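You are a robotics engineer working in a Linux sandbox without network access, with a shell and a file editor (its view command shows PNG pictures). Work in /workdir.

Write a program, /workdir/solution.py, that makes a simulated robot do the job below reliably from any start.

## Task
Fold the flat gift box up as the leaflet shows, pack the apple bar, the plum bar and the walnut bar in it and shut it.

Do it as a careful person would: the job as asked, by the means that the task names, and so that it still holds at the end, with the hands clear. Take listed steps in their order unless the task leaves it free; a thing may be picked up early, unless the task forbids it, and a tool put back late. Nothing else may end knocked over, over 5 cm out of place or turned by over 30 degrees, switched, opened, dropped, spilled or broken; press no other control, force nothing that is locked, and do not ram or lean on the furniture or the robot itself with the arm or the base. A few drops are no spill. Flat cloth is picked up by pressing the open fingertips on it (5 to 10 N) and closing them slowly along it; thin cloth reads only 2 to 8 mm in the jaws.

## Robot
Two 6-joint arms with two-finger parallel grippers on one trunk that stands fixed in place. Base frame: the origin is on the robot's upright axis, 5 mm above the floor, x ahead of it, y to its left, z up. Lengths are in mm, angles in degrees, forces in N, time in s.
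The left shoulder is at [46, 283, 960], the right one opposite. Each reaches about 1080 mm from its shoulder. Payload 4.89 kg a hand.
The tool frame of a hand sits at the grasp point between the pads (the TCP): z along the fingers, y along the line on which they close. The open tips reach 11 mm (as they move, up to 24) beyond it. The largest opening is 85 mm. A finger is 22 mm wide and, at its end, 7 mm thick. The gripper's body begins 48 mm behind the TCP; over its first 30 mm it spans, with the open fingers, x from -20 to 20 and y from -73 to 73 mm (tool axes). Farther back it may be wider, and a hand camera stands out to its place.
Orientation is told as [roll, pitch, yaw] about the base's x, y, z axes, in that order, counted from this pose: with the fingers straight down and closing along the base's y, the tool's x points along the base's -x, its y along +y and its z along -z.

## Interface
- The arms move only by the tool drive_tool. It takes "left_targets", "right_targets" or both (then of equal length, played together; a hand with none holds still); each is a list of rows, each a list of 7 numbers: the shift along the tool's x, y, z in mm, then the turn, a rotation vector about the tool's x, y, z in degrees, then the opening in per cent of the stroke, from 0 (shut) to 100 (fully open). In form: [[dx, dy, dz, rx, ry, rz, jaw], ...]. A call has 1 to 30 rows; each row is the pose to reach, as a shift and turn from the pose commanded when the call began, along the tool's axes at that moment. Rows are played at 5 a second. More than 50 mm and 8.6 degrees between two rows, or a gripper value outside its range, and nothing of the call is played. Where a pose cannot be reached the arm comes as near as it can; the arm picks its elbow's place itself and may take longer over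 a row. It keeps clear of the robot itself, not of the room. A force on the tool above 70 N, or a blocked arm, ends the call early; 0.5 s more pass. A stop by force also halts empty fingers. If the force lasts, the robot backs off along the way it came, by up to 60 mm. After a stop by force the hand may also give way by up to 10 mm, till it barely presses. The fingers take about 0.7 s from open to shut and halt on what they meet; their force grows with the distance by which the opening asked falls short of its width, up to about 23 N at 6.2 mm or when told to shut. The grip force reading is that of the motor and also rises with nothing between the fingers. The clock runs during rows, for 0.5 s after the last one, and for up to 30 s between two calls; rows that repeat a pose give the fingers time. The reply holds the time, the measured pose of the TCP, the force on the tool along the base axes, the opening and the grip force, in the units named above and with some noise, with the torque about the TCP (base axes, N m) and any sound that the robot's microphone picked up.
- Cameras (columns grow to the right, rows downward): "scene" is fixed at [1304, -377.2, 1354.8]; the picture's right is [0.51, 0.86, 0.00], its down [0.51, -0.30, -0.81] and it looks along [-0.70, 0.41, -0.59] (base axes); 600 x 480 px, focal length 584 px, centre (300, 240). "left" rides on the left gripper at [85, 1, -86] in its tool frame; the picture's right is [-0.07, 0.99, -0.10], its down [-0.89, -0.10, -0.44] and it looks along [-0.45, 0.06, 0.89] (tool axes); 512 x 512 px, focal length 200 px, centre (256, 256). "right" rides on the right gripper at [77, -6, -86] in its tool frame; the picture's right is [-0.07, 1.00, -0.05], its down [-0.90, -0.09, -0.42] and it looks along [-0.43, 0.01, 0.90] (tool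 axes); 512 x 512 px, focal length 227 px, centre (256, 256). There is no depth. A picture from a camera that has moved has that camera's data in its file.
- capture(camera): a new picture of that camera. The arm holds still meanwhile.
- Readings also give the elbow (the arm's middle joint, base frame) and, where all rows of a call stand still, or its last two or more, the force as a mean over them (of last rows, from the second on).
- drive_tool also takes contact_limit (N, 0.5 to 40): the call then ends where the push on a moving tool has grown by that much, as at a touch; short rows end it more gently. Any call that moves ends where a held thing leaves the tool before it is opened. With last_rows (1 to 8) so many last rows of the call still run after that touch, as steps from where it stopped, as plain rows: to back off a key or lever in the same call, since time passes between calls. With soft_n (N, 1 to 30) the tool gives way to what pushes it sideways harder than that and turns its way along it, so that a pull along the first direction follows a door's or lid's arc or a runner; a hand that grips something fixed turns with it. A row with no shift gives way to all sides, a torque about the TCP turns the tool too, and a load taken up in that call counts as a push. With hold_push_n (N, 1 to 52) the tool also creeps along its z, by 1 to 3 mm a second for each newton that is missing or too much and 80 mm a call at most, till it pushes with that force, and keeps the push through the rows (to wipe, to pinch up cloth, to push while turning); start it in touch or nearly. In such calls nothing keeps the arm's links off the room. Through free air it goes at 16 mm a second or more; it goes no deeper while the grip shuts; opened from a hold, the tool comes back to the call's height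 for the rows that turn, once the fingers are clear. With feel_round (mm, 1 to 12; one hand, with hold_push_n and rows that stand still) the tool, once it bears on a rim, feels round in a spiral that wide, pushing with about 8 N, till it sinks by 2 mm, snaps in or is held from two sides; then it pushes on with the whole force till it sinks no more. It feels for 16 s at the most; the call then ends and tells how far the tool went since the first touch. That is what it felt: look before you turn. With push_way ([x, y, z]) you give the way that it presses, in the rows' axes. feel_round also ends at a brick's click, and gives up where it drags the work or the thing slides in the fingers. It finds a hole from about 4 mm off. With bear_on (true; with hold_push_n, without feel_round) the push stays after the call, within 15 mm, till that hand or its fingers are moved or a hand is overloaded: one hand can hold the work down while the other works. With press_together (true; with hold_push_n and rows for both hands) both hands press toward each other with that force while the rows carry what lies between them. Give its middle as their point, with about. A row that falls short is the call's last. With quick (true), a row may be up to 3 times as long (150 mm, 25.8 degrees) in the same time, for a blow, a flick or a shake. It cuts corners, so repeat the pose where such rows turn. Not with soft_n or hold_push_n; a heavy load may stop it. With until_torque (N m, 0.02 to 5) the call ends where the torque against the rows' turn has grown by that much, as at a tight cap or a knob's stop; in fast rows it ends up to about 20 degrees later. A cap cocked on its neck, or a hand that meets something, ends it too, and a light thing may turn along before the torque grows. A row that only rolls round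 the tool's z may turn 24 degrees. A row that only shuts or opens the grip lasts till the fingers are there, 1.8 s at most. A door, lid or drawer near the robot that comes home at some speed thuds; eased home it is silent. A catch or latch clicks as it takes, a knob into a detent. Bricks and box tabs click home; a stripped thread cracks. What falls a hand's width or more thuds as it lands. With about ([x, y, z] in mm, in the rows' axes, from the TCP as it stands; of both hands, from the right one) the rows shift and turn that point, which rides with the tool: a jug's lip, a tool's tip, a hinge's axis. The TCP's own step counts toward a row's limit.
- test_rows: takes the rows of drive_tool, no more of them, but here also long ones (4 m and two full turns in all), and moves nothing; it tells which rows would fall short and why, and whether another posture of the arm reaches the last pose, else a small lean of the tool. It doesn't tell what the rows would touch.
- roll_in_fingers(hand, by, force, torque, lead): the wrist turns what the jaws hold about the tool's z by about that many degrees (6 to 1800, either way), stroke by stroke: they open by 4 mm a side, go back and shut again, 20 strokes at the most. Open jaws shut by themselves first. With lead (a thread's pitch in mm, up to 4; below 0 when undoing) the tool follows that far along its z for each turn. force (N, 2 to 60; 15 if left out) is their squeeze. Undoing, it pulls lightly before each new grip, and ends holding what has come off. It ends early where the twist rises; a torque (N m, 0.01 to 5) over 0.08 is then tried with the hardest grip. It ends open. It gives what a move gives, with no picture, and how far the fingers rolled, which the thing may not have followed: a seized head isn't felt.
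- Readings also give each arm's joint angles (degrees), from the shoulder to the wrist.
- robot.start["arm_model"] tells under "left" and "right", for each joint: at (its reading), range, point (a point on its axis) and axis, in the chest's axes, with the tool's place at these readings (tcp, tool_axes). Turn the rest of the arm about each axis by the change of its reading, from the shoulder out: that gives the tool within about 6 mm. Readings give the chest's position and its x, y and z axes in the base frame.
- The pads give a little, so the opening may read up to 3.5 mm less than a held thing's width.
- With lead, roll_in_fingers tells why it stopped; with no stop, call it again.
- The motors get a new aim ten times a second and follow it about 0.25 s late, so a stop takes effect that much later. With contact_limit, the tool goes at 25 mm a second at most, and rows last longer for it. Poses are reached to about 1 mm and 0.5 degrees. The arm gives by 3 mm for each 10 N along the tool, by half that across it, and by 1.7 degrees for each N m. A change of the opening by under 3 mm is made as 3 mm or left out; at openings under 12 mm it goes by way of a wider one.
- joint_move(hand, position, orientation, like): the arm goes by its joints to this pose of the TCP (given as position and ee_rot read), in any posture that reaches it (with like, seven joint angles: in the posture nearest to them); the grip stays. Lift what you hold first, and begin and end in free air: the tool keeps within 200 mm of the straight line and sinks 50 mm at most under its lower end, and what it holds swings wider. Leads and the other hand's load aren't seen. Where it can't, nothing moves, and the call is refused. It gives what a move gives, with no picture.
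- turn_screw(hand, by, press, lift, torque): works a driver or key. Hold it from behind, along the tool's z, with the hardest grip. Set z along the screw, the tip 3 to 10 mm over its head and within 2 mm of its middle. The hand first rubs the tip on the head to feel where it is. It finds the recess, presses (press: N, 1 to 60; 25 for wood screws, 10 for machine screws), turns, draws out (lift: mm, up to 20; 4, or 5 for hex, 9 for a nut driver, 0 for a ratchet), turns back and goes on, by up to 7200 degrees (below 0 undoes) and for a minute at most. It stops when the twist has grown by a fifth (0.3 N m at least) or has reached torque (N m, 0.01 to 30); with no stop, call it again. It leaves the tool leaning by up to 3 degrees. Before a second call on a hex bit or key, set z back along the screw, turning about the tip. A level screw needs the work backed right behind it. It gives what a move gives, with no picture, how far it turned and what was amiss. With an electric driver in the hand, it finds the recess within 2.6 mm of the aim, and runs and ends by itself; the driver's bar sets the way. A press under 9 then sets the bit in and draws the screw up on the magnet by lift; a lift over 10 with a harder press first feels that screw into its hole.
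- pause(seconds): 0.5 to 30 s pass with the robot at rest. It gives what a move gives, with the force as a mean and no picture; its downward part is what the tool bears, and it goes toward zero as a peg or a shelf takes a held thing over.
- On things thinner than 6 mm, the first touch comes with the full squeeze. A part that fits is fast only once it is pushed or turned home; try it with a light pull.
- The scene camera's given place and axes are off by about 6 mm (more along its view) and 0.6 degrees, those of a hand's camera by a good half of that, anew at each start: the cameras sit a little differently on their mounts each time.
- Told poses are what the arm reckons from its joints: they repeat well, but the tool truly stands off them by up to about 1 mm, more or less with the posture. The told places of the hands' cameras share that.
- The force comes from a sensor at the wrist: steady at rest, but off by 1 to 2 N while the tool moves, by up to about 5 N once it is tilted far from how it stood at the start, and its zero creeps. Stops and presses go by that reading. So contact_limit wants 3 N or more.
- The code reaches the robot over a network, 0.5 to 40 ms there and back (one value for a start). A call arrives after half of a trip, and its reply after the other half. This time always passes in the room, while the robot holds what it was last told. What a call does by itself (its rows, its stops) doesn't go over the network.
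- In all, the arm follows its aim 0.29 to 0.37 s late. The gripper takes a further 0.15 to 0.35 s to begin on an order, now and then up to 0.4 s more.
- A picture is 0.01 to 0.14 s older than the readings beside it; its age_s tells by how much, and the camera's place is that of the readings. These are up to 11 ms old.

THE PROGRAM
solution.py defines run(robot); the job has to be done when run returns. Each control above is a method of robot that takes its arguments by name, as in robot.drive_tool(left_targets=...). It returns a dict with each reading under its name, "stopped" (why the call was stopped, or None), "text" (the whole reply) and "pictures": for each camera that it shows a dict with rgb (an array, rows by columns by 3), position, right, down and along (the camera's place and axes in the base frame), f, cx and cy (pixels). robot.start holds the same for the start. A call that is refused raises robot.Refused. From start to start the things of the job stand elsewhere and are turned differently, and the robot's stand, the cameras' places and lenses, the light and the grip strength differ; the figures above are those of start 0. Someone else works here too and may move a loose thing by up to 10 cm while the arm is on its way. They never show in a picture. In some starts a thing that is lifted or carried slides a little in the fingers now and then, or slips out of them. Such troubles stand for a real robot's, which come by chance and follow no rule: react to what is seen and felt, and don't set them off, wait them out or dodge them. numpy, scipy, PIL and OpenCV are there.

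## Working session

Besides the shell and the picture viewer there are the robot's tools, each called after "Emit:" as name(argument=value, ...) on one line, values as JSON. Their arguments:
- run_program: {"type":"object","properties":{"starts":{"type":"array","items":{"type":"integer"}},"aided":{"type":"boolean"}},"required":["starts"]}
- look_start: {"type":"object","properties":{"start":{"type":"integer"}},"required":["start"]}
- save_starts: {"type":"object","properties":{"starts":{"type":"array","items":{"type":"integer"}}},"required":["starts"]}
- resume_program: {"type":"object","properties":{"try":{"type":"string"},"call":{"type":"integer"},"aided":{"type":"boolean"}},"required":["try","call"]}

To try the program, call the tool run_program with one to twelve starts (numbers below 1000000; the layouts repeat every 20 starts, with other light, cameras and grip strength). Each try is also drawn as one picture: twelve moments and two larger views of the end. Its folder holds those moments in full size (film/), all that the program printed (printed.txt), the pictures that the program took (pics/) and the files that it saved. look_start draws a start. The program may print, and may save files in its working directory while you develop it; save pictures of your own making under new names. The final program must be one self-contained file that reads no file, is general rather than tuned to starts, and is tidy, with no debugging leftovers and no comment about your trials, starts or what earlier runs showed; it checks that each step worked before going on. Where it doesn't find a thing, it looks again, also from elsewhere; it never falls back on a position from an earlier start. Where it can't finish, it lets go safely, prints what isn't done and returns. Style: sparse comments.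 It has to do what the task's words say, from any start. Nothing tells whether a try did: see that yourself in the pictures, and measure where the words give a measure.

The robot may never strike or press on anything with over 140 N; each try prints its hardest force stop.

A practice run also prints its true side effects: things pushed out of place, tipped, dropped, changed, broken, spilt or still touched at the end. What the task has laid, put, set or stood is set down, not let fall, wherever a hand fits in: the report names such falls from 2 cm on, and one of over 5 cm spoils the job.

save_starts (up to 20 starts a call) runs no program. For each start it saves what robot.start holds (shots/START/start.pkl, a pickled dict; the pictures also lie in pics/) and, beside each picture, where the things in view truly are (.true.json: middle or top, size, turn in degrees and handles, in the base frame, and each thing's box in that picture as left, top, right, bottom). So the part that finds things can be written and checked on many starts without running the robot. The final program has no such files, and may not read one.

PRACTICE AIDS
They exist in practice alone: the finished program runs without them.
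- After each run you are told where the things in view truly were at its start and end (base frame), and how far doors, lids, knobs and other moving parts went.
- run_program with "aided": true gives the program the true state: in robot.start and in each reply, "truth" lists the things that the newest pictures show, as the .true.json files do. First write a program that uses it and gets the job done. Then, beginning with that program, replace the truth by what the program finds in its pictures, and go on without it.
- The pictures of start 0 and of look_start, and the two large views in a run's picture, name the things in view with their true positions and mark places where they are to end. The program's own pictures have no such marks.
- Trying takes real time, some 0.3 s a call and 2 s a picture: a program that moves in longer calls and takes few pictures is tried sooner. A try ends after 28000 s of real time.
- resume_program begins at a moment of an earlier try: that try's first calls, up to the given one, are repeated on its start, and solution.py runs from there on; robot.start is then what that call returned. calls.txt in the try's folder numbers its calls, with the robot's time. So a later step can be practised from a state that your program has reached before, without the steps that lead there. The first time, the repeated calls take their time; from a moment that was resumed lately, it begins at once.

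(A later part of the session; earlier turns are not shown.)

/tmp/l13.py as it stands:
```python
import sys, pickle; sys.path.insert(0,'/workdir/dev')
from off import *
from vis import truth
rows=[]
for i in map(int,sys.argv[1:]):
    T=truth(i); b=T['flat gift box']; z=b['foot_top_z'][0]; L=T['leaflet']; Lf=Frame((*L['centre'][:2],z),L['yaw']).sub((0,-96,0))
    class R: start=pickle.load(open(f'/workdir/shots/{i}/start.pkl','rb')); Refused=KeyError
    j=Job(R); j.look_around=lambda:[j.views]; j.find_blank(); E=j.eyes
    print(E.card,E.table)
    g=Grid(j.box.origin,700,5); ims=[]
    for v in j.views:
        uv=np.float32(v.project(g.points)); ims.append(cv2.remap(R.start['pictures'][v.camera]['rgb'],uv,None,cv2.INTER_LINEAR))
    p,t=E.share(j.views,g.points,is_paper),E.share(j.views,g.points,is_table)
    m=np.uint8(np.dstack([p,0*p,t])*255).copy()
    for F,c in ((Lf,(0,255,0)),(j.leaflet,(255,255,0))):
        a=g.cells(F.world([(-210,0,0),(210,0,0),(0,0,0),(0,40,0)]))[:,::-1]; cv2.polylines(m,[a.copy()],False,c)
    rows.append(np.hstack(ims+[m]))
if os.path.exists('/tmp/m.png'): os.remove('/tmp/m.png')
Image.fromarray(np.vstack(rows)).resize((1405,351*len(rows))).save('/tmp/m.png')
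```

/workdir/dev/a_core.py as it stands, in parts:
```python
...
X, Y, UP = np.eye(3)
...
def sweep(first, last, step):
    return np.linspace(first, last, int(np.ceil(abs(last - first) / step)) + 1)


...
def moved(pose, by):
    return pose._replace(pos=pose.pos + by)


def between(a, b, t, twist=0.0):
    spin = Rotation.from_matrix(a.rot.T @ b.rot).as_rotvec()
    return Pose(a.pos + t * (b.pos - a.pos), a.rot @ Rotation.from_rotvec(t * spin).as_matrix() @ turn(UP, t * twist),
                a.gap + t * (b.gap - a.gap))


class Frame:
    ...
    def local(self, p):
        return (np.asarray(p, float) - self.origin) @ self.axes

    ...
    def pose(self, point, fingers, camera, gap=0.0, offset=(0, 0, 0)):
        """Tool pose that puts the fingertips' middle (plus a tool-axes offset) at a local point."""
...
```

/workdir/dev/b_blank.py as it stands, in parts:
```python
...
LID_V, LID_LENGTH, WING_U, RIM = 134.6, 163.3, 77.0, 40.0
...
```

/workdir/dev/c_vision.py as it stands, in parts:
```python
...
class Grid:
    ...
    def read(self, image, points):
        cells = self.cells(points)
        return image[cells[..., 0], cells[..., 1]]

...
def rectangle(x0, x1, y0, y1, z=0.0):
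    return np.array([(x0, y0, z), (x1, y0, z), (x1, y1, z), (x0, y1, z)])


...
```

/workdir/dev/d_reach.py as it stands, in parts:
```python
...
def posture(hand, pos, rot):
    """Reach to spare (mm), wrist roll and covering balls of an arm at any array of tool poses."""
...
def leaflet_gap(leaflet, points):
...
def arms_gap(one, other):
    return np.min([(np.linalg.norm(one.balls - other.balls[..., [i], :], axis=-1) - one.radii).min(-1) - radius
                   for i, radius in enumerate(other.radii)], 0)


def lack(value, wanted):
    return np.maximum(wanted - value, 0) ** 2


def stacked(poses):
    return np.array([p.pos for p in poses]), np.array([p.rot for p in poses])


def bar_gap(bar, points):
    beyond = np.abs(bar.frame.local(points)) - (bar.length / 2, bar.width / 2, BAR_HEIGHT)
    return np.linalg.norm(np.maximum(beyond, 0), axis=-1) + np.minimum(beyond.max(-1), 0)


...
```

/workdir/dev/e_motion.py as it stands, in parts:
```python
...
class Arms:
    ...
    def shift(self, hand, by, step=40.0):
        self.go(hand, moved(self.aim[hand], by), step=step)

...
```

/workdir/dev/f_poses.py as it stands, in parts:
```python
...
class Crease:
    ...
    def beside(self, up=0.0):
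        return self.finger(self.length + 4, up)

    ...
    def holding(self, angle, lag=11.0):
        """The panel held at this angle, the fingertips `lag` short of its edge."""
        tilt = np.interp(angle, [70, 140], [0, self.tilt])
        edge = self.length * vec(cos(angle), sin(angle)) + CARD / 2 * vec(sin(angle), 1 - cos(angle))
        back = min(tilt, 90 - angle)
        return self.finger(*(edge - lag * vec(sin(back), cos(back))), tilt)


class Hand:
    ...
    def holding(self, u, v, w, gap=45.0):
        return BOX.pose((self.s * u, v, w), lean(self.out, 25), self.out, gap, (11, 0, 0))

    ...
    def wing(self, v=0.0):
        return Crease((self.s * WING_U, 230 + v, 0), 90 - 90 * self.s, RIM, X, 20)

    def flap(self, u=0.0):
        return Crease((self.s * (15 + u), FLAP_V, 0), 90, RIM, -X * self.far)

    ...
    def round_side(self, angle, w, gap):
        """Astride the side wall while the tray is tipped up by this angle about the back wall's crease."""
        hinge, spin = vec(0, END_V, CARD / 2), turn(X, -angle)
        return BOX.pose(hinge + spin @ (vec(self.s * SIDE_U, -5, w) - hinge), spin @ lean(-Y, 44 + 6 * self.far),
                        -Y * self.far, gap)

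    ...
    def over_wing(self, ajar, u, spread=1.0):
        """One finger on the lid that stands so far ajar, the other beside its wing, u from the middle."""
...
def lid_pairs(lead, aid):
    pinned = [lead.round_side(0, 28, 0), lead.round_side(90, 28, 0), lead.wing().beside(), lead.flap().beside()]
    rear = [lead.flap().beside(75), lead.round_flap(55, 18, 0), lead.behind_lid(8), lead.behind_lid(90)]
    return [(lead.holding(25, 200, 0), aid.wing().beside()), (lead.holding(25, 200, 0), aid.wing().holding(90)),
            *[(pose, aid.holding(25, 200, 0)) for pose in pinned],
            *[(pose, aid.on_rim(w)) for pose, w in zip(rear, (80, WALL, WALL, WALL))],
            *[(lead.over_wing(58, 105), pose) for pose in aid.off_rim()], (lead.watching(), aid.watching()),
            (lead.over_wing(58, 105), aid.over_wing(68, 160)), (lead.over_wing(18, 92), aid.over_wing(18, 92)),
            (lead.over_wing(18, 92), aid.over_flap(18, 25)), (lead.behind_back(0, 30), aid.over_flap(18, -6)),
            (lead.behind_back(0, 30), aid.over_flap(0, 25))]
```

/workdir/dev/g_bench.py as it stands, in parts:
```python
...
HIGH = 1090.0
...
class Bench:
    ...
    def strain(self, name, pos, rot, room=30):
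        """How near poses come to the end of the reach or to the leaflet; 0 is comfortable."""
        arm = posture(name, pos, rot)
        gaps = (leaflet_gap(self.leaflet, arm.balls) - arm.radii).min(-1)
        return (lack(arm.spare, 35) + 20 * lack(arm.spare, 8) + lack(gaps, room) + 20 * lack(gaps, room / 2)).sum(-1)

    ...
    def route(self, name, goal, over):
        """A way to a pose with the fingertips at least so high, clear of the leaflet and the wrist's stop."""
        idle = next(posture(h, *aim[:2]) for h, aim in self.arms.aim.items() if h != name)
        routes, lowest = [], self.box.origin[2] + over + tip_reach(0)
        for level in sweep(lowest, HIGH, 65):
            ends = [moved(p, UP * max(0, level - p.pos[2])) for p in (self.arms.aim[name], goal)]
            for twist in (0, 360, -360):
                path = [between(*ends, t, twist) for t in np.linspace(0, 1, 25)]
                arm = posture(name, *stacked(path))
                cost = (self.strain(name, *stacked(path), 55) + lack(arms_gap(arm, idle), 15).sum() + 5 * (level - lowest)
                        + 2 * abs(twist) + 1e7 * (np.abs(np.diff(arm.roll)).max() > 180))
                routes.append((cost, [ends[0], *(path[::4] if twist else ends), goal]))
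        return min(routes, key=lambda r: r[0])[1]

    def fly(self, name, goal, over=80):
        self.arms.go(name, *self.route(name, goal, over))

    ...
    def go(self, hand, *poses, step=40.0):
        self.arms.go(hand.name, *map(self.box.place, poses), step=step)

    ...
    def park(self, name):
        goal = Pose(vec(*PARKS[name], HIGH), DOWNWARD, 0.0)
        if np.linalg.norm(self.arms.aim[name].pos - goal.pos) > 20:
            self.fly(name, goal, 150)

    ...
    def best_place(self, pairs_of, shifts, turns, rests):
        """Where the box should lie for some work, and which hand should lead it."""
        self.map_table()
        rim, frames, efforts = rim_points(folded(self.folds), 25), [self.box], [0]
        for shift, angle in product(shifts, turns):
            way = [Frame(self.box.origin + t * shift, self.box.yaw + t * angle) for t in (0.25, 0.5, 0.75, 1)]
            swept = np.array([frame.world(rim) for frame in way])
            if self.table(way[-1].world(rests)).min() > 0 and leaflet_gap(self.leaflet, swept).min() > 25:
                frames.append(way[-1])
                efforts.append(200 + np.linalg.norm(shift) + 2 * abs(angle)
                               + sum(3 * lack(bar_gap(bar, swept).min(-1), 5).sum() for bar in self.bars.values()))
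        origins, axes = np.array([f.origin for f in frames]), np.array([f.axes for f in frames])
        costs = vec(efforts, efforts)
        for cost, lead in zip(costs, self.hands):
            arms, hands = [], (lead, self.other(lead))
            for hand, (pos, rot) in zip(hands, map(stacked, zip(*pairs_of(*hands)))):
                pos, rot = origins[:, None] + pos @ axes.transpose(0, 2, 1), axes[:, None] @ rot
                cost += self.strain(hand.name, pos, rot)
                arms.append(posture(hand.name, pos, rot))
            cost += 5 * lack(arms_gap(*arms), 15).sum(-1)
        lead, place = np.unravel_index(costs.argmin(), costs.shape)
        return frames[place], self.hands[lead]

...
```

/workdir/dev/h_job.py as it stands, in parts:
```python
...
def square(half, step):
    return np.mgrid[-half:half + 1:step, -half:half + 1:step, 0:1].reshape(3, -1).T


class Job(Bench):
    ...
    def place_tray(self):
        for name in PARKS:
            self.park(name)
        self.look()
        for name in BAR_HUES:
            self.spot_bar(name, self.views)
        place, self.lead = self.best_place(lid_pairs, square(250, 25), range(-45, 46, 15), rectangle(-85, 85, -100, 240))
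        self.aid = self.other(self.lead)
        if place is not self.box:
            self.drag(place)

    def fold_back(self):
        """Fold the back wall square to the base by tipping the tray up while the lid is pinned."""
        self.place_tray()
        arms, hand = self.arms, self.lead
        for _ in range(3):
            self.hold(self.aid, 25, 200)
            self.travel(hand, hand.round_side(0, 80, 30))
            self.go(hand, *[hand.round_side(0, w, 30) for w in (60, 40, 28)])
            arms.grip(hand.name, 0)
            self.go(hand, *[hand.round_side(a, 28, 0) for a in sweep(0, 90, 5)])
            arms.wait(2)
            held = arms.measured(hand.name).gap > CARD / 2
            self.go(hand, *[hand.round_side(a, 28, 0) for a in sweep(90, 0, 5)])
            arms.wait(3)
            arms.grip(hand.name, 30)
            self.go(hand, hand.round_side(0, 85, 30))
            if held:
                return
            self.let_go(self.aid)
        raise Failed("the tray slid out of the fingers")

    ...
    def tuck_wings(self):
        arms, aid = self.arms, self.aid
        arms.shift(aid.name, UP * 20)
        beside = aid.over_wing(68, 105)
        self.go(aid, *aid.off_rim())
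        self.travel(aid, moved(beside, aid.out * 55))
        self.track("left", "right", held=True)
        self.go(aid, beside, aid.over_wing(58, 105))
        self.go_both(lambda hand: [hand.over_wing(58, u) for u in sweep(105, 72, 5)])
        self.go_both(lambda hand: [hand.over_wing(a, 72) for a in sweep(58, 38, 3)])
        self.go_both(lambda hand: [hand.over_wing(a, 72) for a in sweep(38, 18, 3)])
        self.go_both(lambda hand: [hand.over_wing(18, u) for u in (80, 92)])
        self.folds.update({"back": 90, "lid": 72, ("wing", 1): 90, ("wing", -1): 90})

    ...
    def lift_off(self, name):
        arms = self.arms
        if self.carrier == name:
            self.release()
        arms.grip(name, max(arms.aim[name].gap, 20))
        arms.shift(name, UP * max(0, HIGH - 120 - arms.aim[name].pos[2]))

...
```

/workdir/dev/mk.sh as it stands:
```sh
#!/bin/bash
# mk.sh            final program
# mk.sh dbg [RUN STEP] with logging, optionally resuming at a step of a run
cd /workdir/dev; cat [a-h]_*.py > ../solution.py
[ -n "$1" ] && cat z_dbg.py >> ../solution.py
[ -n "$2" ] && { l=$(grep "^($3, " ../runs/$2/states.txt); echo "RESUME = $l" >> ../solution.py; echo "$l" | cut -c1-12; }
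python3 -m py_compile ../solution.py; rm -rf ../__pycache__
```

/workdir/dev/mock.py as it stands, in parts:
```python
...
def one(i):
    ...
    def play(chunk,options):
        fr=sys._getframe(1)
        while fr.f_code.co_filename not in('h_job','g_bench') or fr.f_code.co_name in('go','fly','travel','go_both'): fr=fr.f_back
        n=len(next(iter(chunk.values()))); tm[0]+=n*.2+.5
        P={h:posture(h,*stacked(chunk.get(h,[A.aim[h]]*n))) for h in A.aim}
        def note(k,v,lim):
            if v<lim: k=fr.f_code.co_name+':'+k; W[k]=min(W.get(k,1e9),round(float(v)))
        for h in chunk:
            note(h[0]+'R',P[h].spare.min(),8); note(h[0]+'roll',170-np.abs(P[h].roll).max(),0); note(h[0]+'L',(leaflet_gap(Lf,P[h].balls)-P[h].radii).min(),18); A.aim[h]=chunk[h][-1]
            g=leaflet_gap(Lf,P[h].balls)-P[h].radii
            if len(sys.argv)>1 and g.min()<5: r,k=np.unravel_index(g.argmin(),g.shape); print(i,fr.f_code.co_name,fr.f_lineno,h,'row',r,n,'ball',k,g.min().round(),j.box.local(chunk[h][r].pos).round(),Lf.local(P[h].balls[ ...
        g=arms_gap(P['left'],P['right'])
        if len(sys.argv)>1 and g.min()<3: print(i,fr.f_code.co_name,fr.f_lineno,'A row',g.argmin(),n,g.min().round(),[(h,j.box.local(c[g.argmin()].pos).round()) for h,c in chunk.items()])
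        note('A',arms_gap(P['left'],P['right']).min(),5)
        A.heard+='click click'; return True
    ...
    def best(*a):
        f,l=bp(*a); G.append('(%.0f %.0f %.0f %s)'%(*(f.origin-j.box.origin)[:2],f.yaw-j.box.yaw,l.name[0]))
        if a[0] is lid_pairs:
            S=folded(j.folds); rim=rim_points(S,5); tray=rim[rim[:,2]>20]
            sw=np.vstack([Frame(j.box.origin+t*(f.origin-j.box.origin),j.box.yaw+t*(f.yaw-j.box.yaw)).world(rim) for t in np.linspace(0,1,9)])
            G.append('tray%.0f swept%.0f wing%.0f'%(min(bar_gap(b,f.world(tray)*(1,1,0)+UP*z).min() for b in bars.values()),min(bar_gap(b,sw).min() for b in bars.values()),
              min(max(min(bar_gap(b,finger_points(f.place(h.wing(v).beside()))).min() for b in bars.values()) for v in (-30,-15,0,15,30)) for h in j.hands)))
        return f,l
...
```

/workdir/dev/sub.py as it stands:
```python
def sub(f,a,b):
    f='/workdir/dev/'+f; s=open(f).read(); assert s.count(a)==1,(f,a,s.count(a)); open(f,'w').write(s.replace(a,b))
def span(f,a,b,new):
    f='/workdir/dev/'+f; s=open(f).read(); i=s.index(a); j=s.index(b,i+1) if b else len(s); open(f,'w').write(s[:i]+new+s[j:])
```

```bash
cd /workdir/dev; python3 - <<'X'
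from sub import *
sub('f_poses.py','aid.wing().holding(90))','aid.wing().holding(140))')
sub('f_poses.py','''(lead.over_wing(58, 105), aid.over_wing(68, 160)), (lead.over_wing(18, 92), aid.over_wing(18, 92)),
            (lead.over_wing(18, 92), aid''','''(lead.over_wing(58, 105), aid.over_wing(68, 150)), (lead.over_wing(18, 86), aid.over_wing(18, 86)),
            (lead.over_wing(18, 86), aid''')
sub('f_poses.py','90 - 90 * self.s, RIM, X, 20)','90 - 90 * self.s, RIM, X, 10)')
sub('h_job.py','for u in (80, 92)','for u in (80, 86)')
sub('h_job.py','moved(beside, aid.out * 55)','moved(beside, aid.out * 45)')
sub('h_job.py','square(250, 25), range(-45, 46, 15), rectangle(-85, 85, -100, 240)','square(240, 20), range(-40, 41, 10), rectangle(-70, 70, -100, 240)')
s=open('mock.py').read().replace("f,l=bp(*a); G.append(","t0=time.process_time(); f,l=bp(*a); G.append('%.0fs'%(time.process_time()-t0)); G.append(").replace("min(),5)","min(),3)")
open('mock.py','w').write(s)
X
rm -rf __pycache__; OMP_NUM_THREADS=1 python3 mock.py | sed 's/[0-9]s (0 0 0 .) //'
```

```text
0 4s (-60 0 -20 r) tray43 swept43 wing131 r0/0 l0/0 r0/0 
1 6s (-120 -20 10 l) tray121 swept12 wing22 r0/0 l-12/0 r0/0 
2 0s (-40 -20 0 r) 3s (-20 40 0 l) tray49 swept47 wing68 r0/0 r0/0 r0/0 tuck_wings:lL=9
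3 3s (-20 40 0 r) tray52 swept52 wing112 l0/0 r0/0 l0/0 fold_back:A=-14 pry:A=-11
4 0s (-40 0 0 l) 4s (-120 40 -10 r) tray47 swept27 wing29 r0/0 r-24/-12 r0/0 park:lR=6
5 0s (160 -20 0 r) 6s (-140 60 -20 r) tray72 swept15 wing24 r0/0 r0/0 r0/0 bend_ears:lL=11 park:lR=-4
6 0s (-20 20 0 r) 4s (-40 20 10 l) tray116 swept88 wing123 r12/0 r0/0 r0/0 
7 4s (-40 -20 10 r) tray128 swept96 wing73 r0/0 l0/0 r0/0 
8 0s (200 0 0 l) 4s (-100 40 0 r) tray49 swept32 wing24 r0/0 r0/0 r0/0 bend_ears:lL=7 attempt:lL=18 park:lR=-8 park:lL=18 tuck_wings:lL=8
9 4s (-120 0 -10 r) tray58 swept13 wing70 r0/0 r0/0 r12/12 park:lR=6
10 4s (-140 -40 -10 l) tray136 swept9 wing14 r-12/0 r0/0 r0/0 
11 4s (-60 80 0 r) tray108 swept51 wing67 r0/0 r0/0 r-12/0 survey:lL=18 fold_back:rR=1 pry:rR=2 park:lR=7 tuck_wings:lL=13
12 0s (-60 0 0 l) 3s (-60 20 10 r) tray72 swept37 wing48 r0/0 r0/0 r0/0 fold_back:rR=6 pry:rR=7 park:lR=-8
13 3s (0 0 30 r) tray87 swept65 wing77 r0/0 r0/0 r0/0 
14 4s (-100 40 0 r) tray61 swept61 wing64 r0/0 r0/0 r0/0 park:lR=6
15 0s (160 -40 0 l) 4s (0 0 0 l) tray145 swept-16 wing47 r0/0 r0/0 r0/0 
16 5s (-120 0 -10 r) tray95 swept83 wing80 r0/0 r0/0 l12/0 
17 5s (-80 0 0 r) tray93 swept93 wing104 r0/0 r12/0 r0/0 
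18 5s (-40 0 0 r) tray65 swept55 wing43 r0/0 r0/0 r0/0 survey:lL=4
19 5s (-100 -40 20 l) tray100 swept74 wing78 r0/0 r0/0 l-24/12 
```

```bash
cd /workdir/dev; python3 - <<'X'
from sub import *
sub('g_bench.py','self.fly(name, goal, 150)','self.fly(name, goal, 90)')
sub('g_bench.py','''                arms.append(posture(hand.name, pos, rot))
''','''                cost += sum(lack(bar_gap(bar, pos + rot[..., 2] * 15), 22).sum(-1) for bar in self.bars.values())
                arms.append(posture(hand.name, pos, rot))
''')
X
rm -rf __pycache__; OMP_NUM_THREADS=1 python3 mock.py 3 15 11 12; grep -n "travel(hand, hand.round_side\|travel(hand, crease" h_job.py; python3 /tmp/l13.py 15 3 >/dev/null; rm -rf __pycache__
```

```text
3 fold_back 339 A row 14 16 -14.0 [('right', array([ 81., -23., 104.]))]
3 fold_back 342 A row 4 19 -4.0 [('right', array([82., -3., 79.]))]
3 fold_back 345 A row 14 19 -4.0 [('right', array([82., -3., 79.]))]
3 fold_back 348 A row 1 2 -11.0 [('right', array([ 81., -23., 100.]))]
3 pry 65 A row 0 16 -11.0 [('right', array([ 81., -23., 100.]))]
3 0s (0 0 0 l) 3s (-20 40 0 r) tray52 swept52 wing112 l0/0 r0/0 l0/0 fold_back:A=-14 pry:A=-11
15 0s (160 -40 0 l) 0s (0 0 0 l) 4s (0 0 0 l) tray145 swept-16 wing47 r0/0 r0/0 r0/0 
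11 0s (0 0 0 l) 4s (-60 80 0 r) tray108 swept51 wing67 r0/0 r0/0 r-12/0 survey:lL=18 fold_back:rR=1 pry:rR=2 park:lR=7 tuck_wings:lL=13
12 0s (-60 0 0 l) 0s (0 0 0 l) 3s (-60 20 10 r) tray72 swept37 wing48 r0/0 r0/0 r0/0 fold_back:rR=6 pry:rR=7 park:lR=-8
65:            self.travel(hand, crease.beside(40), 70)
339:            self.travel(hand, hand.round_side(0, 80, 30))
```

View /tmp/m.png

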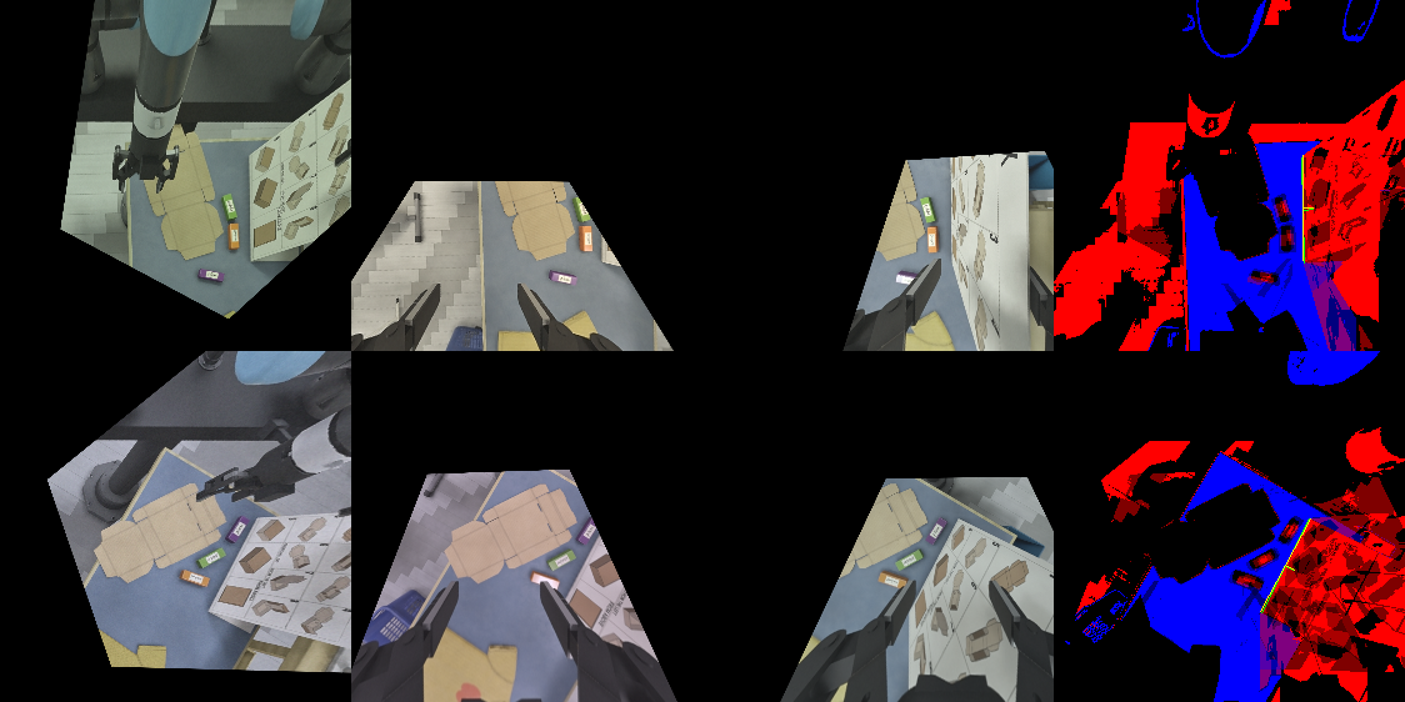

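```bash
cd /workdir/dev; python3 - <<'X'
from sub import *
sub('f_poses.py','''    pinned = [lead.round_side(0, 28, 0), lead.round_side(90, 28, 0), lead.wing().beside(), lead.flap().beside()]
''','''    pinned = [lead.round_side(0, 80, 0), *[lead.round_side(angle, 28, 0) for angle in (0, 25, 90)],
              lead.wing().beside(), lead.flap().beside()]
''')
sub('h_job.py','hand.round_side(0, 85, 30)','hand.round_side(0, 80, 30)')
s=open('mock.py').read().replace("            g=leaflet_gap(Lf,P[h].balls)","            if len(sys.argv)>1 and P[h].spare.min()<0: print(i,fr.f_back.f_code.co_name,fr.f_lineno,h,'R row',P[h].spare.argmin(),n,j.box.local(chunk[h][P[h].spare.argmin()].pos).round())\n            g=leaflet_gap(Lf,P[h].balls)")
open('mock.py','w').write(s)
X
rm -rf __pycache__; OMP_NUM_THREADS=1 python3 mock.py 3 8 11 12 5 2
```

```text
8 hover 70 left R row 3 22 [-132.  230.  229.]
12 hover 70 left R row 3 22 [-132.  230.  231.]
5 hover 70 left R row 4 23 [-132.  215.  287.]
11 hover 70 left R row 3 23 [-132.  230.  234.]
3 0s (0 0 0 l) 4s (-20 0 20 r) tray82 swept55 wing76 l0/0 r0/0 l0/0 
8 0s (200 0 0 l) 0s (0 0 0 l) 4s (-100 40 0 r) tray49 swept32 wing24 r0/0 r0/0 r0/0 bend_ears:lL=7 attempt:lL=18 park:lR=-7 park:lL=17 tuck_wings:lL=8
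11 0s (0 0 0 l) 4s (-80 80 -10 r) tray110 swept85 wing85 r0/0 r0/0 r-12/0 survey:lL=18 fold_back:rR=3 pry:rR=3 approach:lL=11 attempt:lL=14 fold_up:lL=16 park:lR=-16 tuck_wings:lL=15
12 0s (-60 0 0 l) 0s (0 0 0 l) 3s (-40 20 10 r) tray69 swept28 wing33 r0/0 r0/0 r0/0 approach:lL=14 attempt:lL=17 park:lR=-3 park:lL=16 tuck_wings:lL=17
5 0s (160 -20 0 r) 0s (0 0 0 r) 6s (-140 60 -20 r) tray72 swept15 wing24 r0/0 r0/0 r0/0 bend_ears:lL=11 park:lR=-3
2 0s (-40 -20 0 r) 0s (0 0 0 r) 3s (-20 40 0 l) tray49 swept47 wing68 r0/0 r0/0 r0/0 tuck_wings:lL=9
```

```bash
cd /workdir/dev; python3 - <<'X'
from sub import *
span('g_bench.py','        for level in sweep(lowest, HIGH, 65):','        return min(routes','''        ends = [raised(pose, lowest) for pose in (self.arms.aim[name], goal)]
        for rise, twist in product(sweep(0, HIGH - lowest, 65), (0, 360, -360)):
            path = [raised(between(*ends, t, twist), lowest + rise * min(1, 6 * t, 6 - 6 * t)) for t in np.linspace(0, 1, 25)]
            arm = posture(name, *stacked(path))
            cost = (self.strain(name, *stacked(path), 55) + lack(arms_gap(arm, idle), 15).sum() + 5 * rise
                    + 2 * abs(twist) + 1e7 * (np.abs(np.diff(arm.roll)).max() > 180))
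            routes.append((cost, [ends[0], *(path[::4] if rise or twist else ends), goal]))
''')
sub('a_core.py','''def between(a, b''','''def raised(pose, level):
    return moved(pose, UP * max(0, level - pose.pos[2]))


def between(a, b''')
sub('h_job.py','arms.shift(name, UP * max(0, HIGH - 120 - arms.aim[name].pos[2]))','arms.go(name, raised(arms.aim[name], HIGH - 120))')
X
rm -rf __pycache__; OMP_NUM_THREADS=1 python3 mock.py | sed 's/[0-9]s (0 0 0 .) //'; ./mk.sh dbg
```

```text
0 4s (-60 0 -20 r) tray43 swept43 wing131 r0/0 l0/0 r0/0 
1 6s (-120 -20 10 l) tray121 swept12 wing22 r0/0 l-12/0 r0/0 
2 0s (-40 -20 0 r) 3s (-20 40 0 l) tray49 swept47 wing68 r0/0 r0/0 r0/0 tuck_wings:lL=9
3 4s (-20 0 20 r) tray82 swept55 wing76 l0/0 r0/0 l0/0 
4 0s (-40 0 0 l) 5s (-120 40 -10 r) tray47 swept27 wing29 r0/0 r-24/-12 r0/0 
5 0s (160 -20 0 r) 6s (-140 60 -20 r) tray72 swept15 wing24 r0/0 r0/0 r0/0 bend_ears:lL=11
6 0s (-20 20 0 r) 5s (-60 40 0 l) tray98 swept88 wing75 r12/0 l0/0 r0/0 
7 4s (-40 -20 10 r) tray128 swept96 wing73 r0/0 l0/0 r0/0 
8 0s (200 0 0 l) 4s (-100 40 0 r) tray49 swept32 wing24 r0/0 r0/0 r0/0 bend_ears:lL=7 approach:lL=13 attempt:lL=18 tuck_wings:lL=8
9 5s (-120 0 -10 r) tray58 swept13 wing70 r0/0 r0/0 r12/12 
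10 4s (-140 -40 -10 l) tray136 swept9 wing14 r-12/0 r0/0 r0/0 
11 4s (-80 80 -10 r) tray110 swept85 wing85 r0/0 r0/0 r-12/0 survey:lL=3 fold_back:rR=2 pry:rR=2 approach:lL=11 attempt:lL=14 fold_up:lL=16 tuck_wings:lL=15
12 0s (-60 0 0 l) 3s (-40 20 10 r) tray69 swept28 wing33 r0/0 r0/0 r0/0 approach:lL=14 attempt:lL=17 tuck_wings:lL=17
13 4s (0 0 30 r) tray87 swept65 wing77 r0/0 r0/0 r0/0 
14 4s (-100 40 0 r) tray61 swept61 wing64 r0/0 r0/0 r0/0 survey:lL=12
15 0s (160 -40 0 l) 5s (0 0 0 l) tray145 swept-16 wing47 r0/0 r0/0 r0/0 survey:lL=0
16 5s (-120 0 -10 r) tray95 swept83 wing80 r0/0 r0/0 l12/0 
17 5s (-80 0 0 r) tray93 swept93 wing104 r0/0 r12/0 r0/0 
18 0s (0 -20 0 l) 5s (-40 20 0 r) tray65 swept65 wing43 r0/0 r0/0 r0/0 survey:lL=-13
19 5s (-100 -40 20 l) tray100 swept74 wing78 r0/0 r0/0 l-24/12 survey:lL=17 fold_front:lL=14
```

```bash
cd /workdir/dev; python3 - <<'X'
from sub import *
span('g_bench.py','        for rise, twist in product(sweep(0, HIGH','            arm = posture','''        times = np.linspace(0, 1, 25)
        ramp = np.interp(times, [0, 1 / 6, 5 / 6, 1], [0, 1, 1, 0])
        for rise, profile, twist in product(sweep(0, HIGH + 50 - lowest, 65), (ramp, np.ones(25)), (0, 360, -360)):
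            path = [raised(between(*ends, t, twist), lowest + rise * share) for t, share in zip(times, profile)]
''')
X
rm -rf __pycache__; OMP_NUM_THREADS=1 python3 mock.py 11 14 15 18 19 31 35 38 | sed 's/[0-9]s (0 0 0 .) //'; ./mk.sh dbg
```

```text
11 survey 118 left row 0 18 ball 33 3.0 [-476.   49.  266.] [ -1. 129. 258.]
18 survey 118 left row 0 19 ball 33 -13.0 [-415.  -74.  252.] [-122.  139.  244.]
15 survey 118 left row 0 19 ball 34 -0.0 [-340.  283.  244.] [ 38. 133. 273.]
11 4s (-80 80 -10 r) tray110 swept85 wing85 r0/0 r0/0 r-12/0 survey:lL=3 fold_back:rR=3 pry:rR=3 approach:lL=17 attempt:lL=14 fold_up:lL=16 tuck_wings:lL=15
14 4s (-100 40 0 r) tray61 swept61 wing64 r0/0 r0/0 r0/0 survey:lL=12
15 0s (160 -40 0 l) 5s (0 0 0 l) tray145 swept-16 wing47 r0/0 r0/0 r0/0 survey:lL=0
18 0s (0 -20 0 l) 4s (-40 20 0 r) tray65 swept65 wing43 r0/0 r0/0 r0/0 survey:lL=-13
19 5s (-100 -40 20 l) tray100 swept74 wing78 r0/0 r0/0 l-24/12 survey:lL=17
31 4s (-80 80 -10 r) tray110 swept85 wing85 r0/0 r0/0 r-12/0 fold_back:rR=3 pry:rR=3 approach:lL=11 attempt:lL=14 fold_up:lL=16 tuck_wings:lL=15
35 0s (160 -40 0 l) 5s (0 0 0 l) tray145 swept-16 wing47 r0/0 r0/0 r0/0 
38 0s (0 -20 0 l) 4s (-40 20 0 r) tray65 swept65 wing43 r0/0 r0/0 r0/0 
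```

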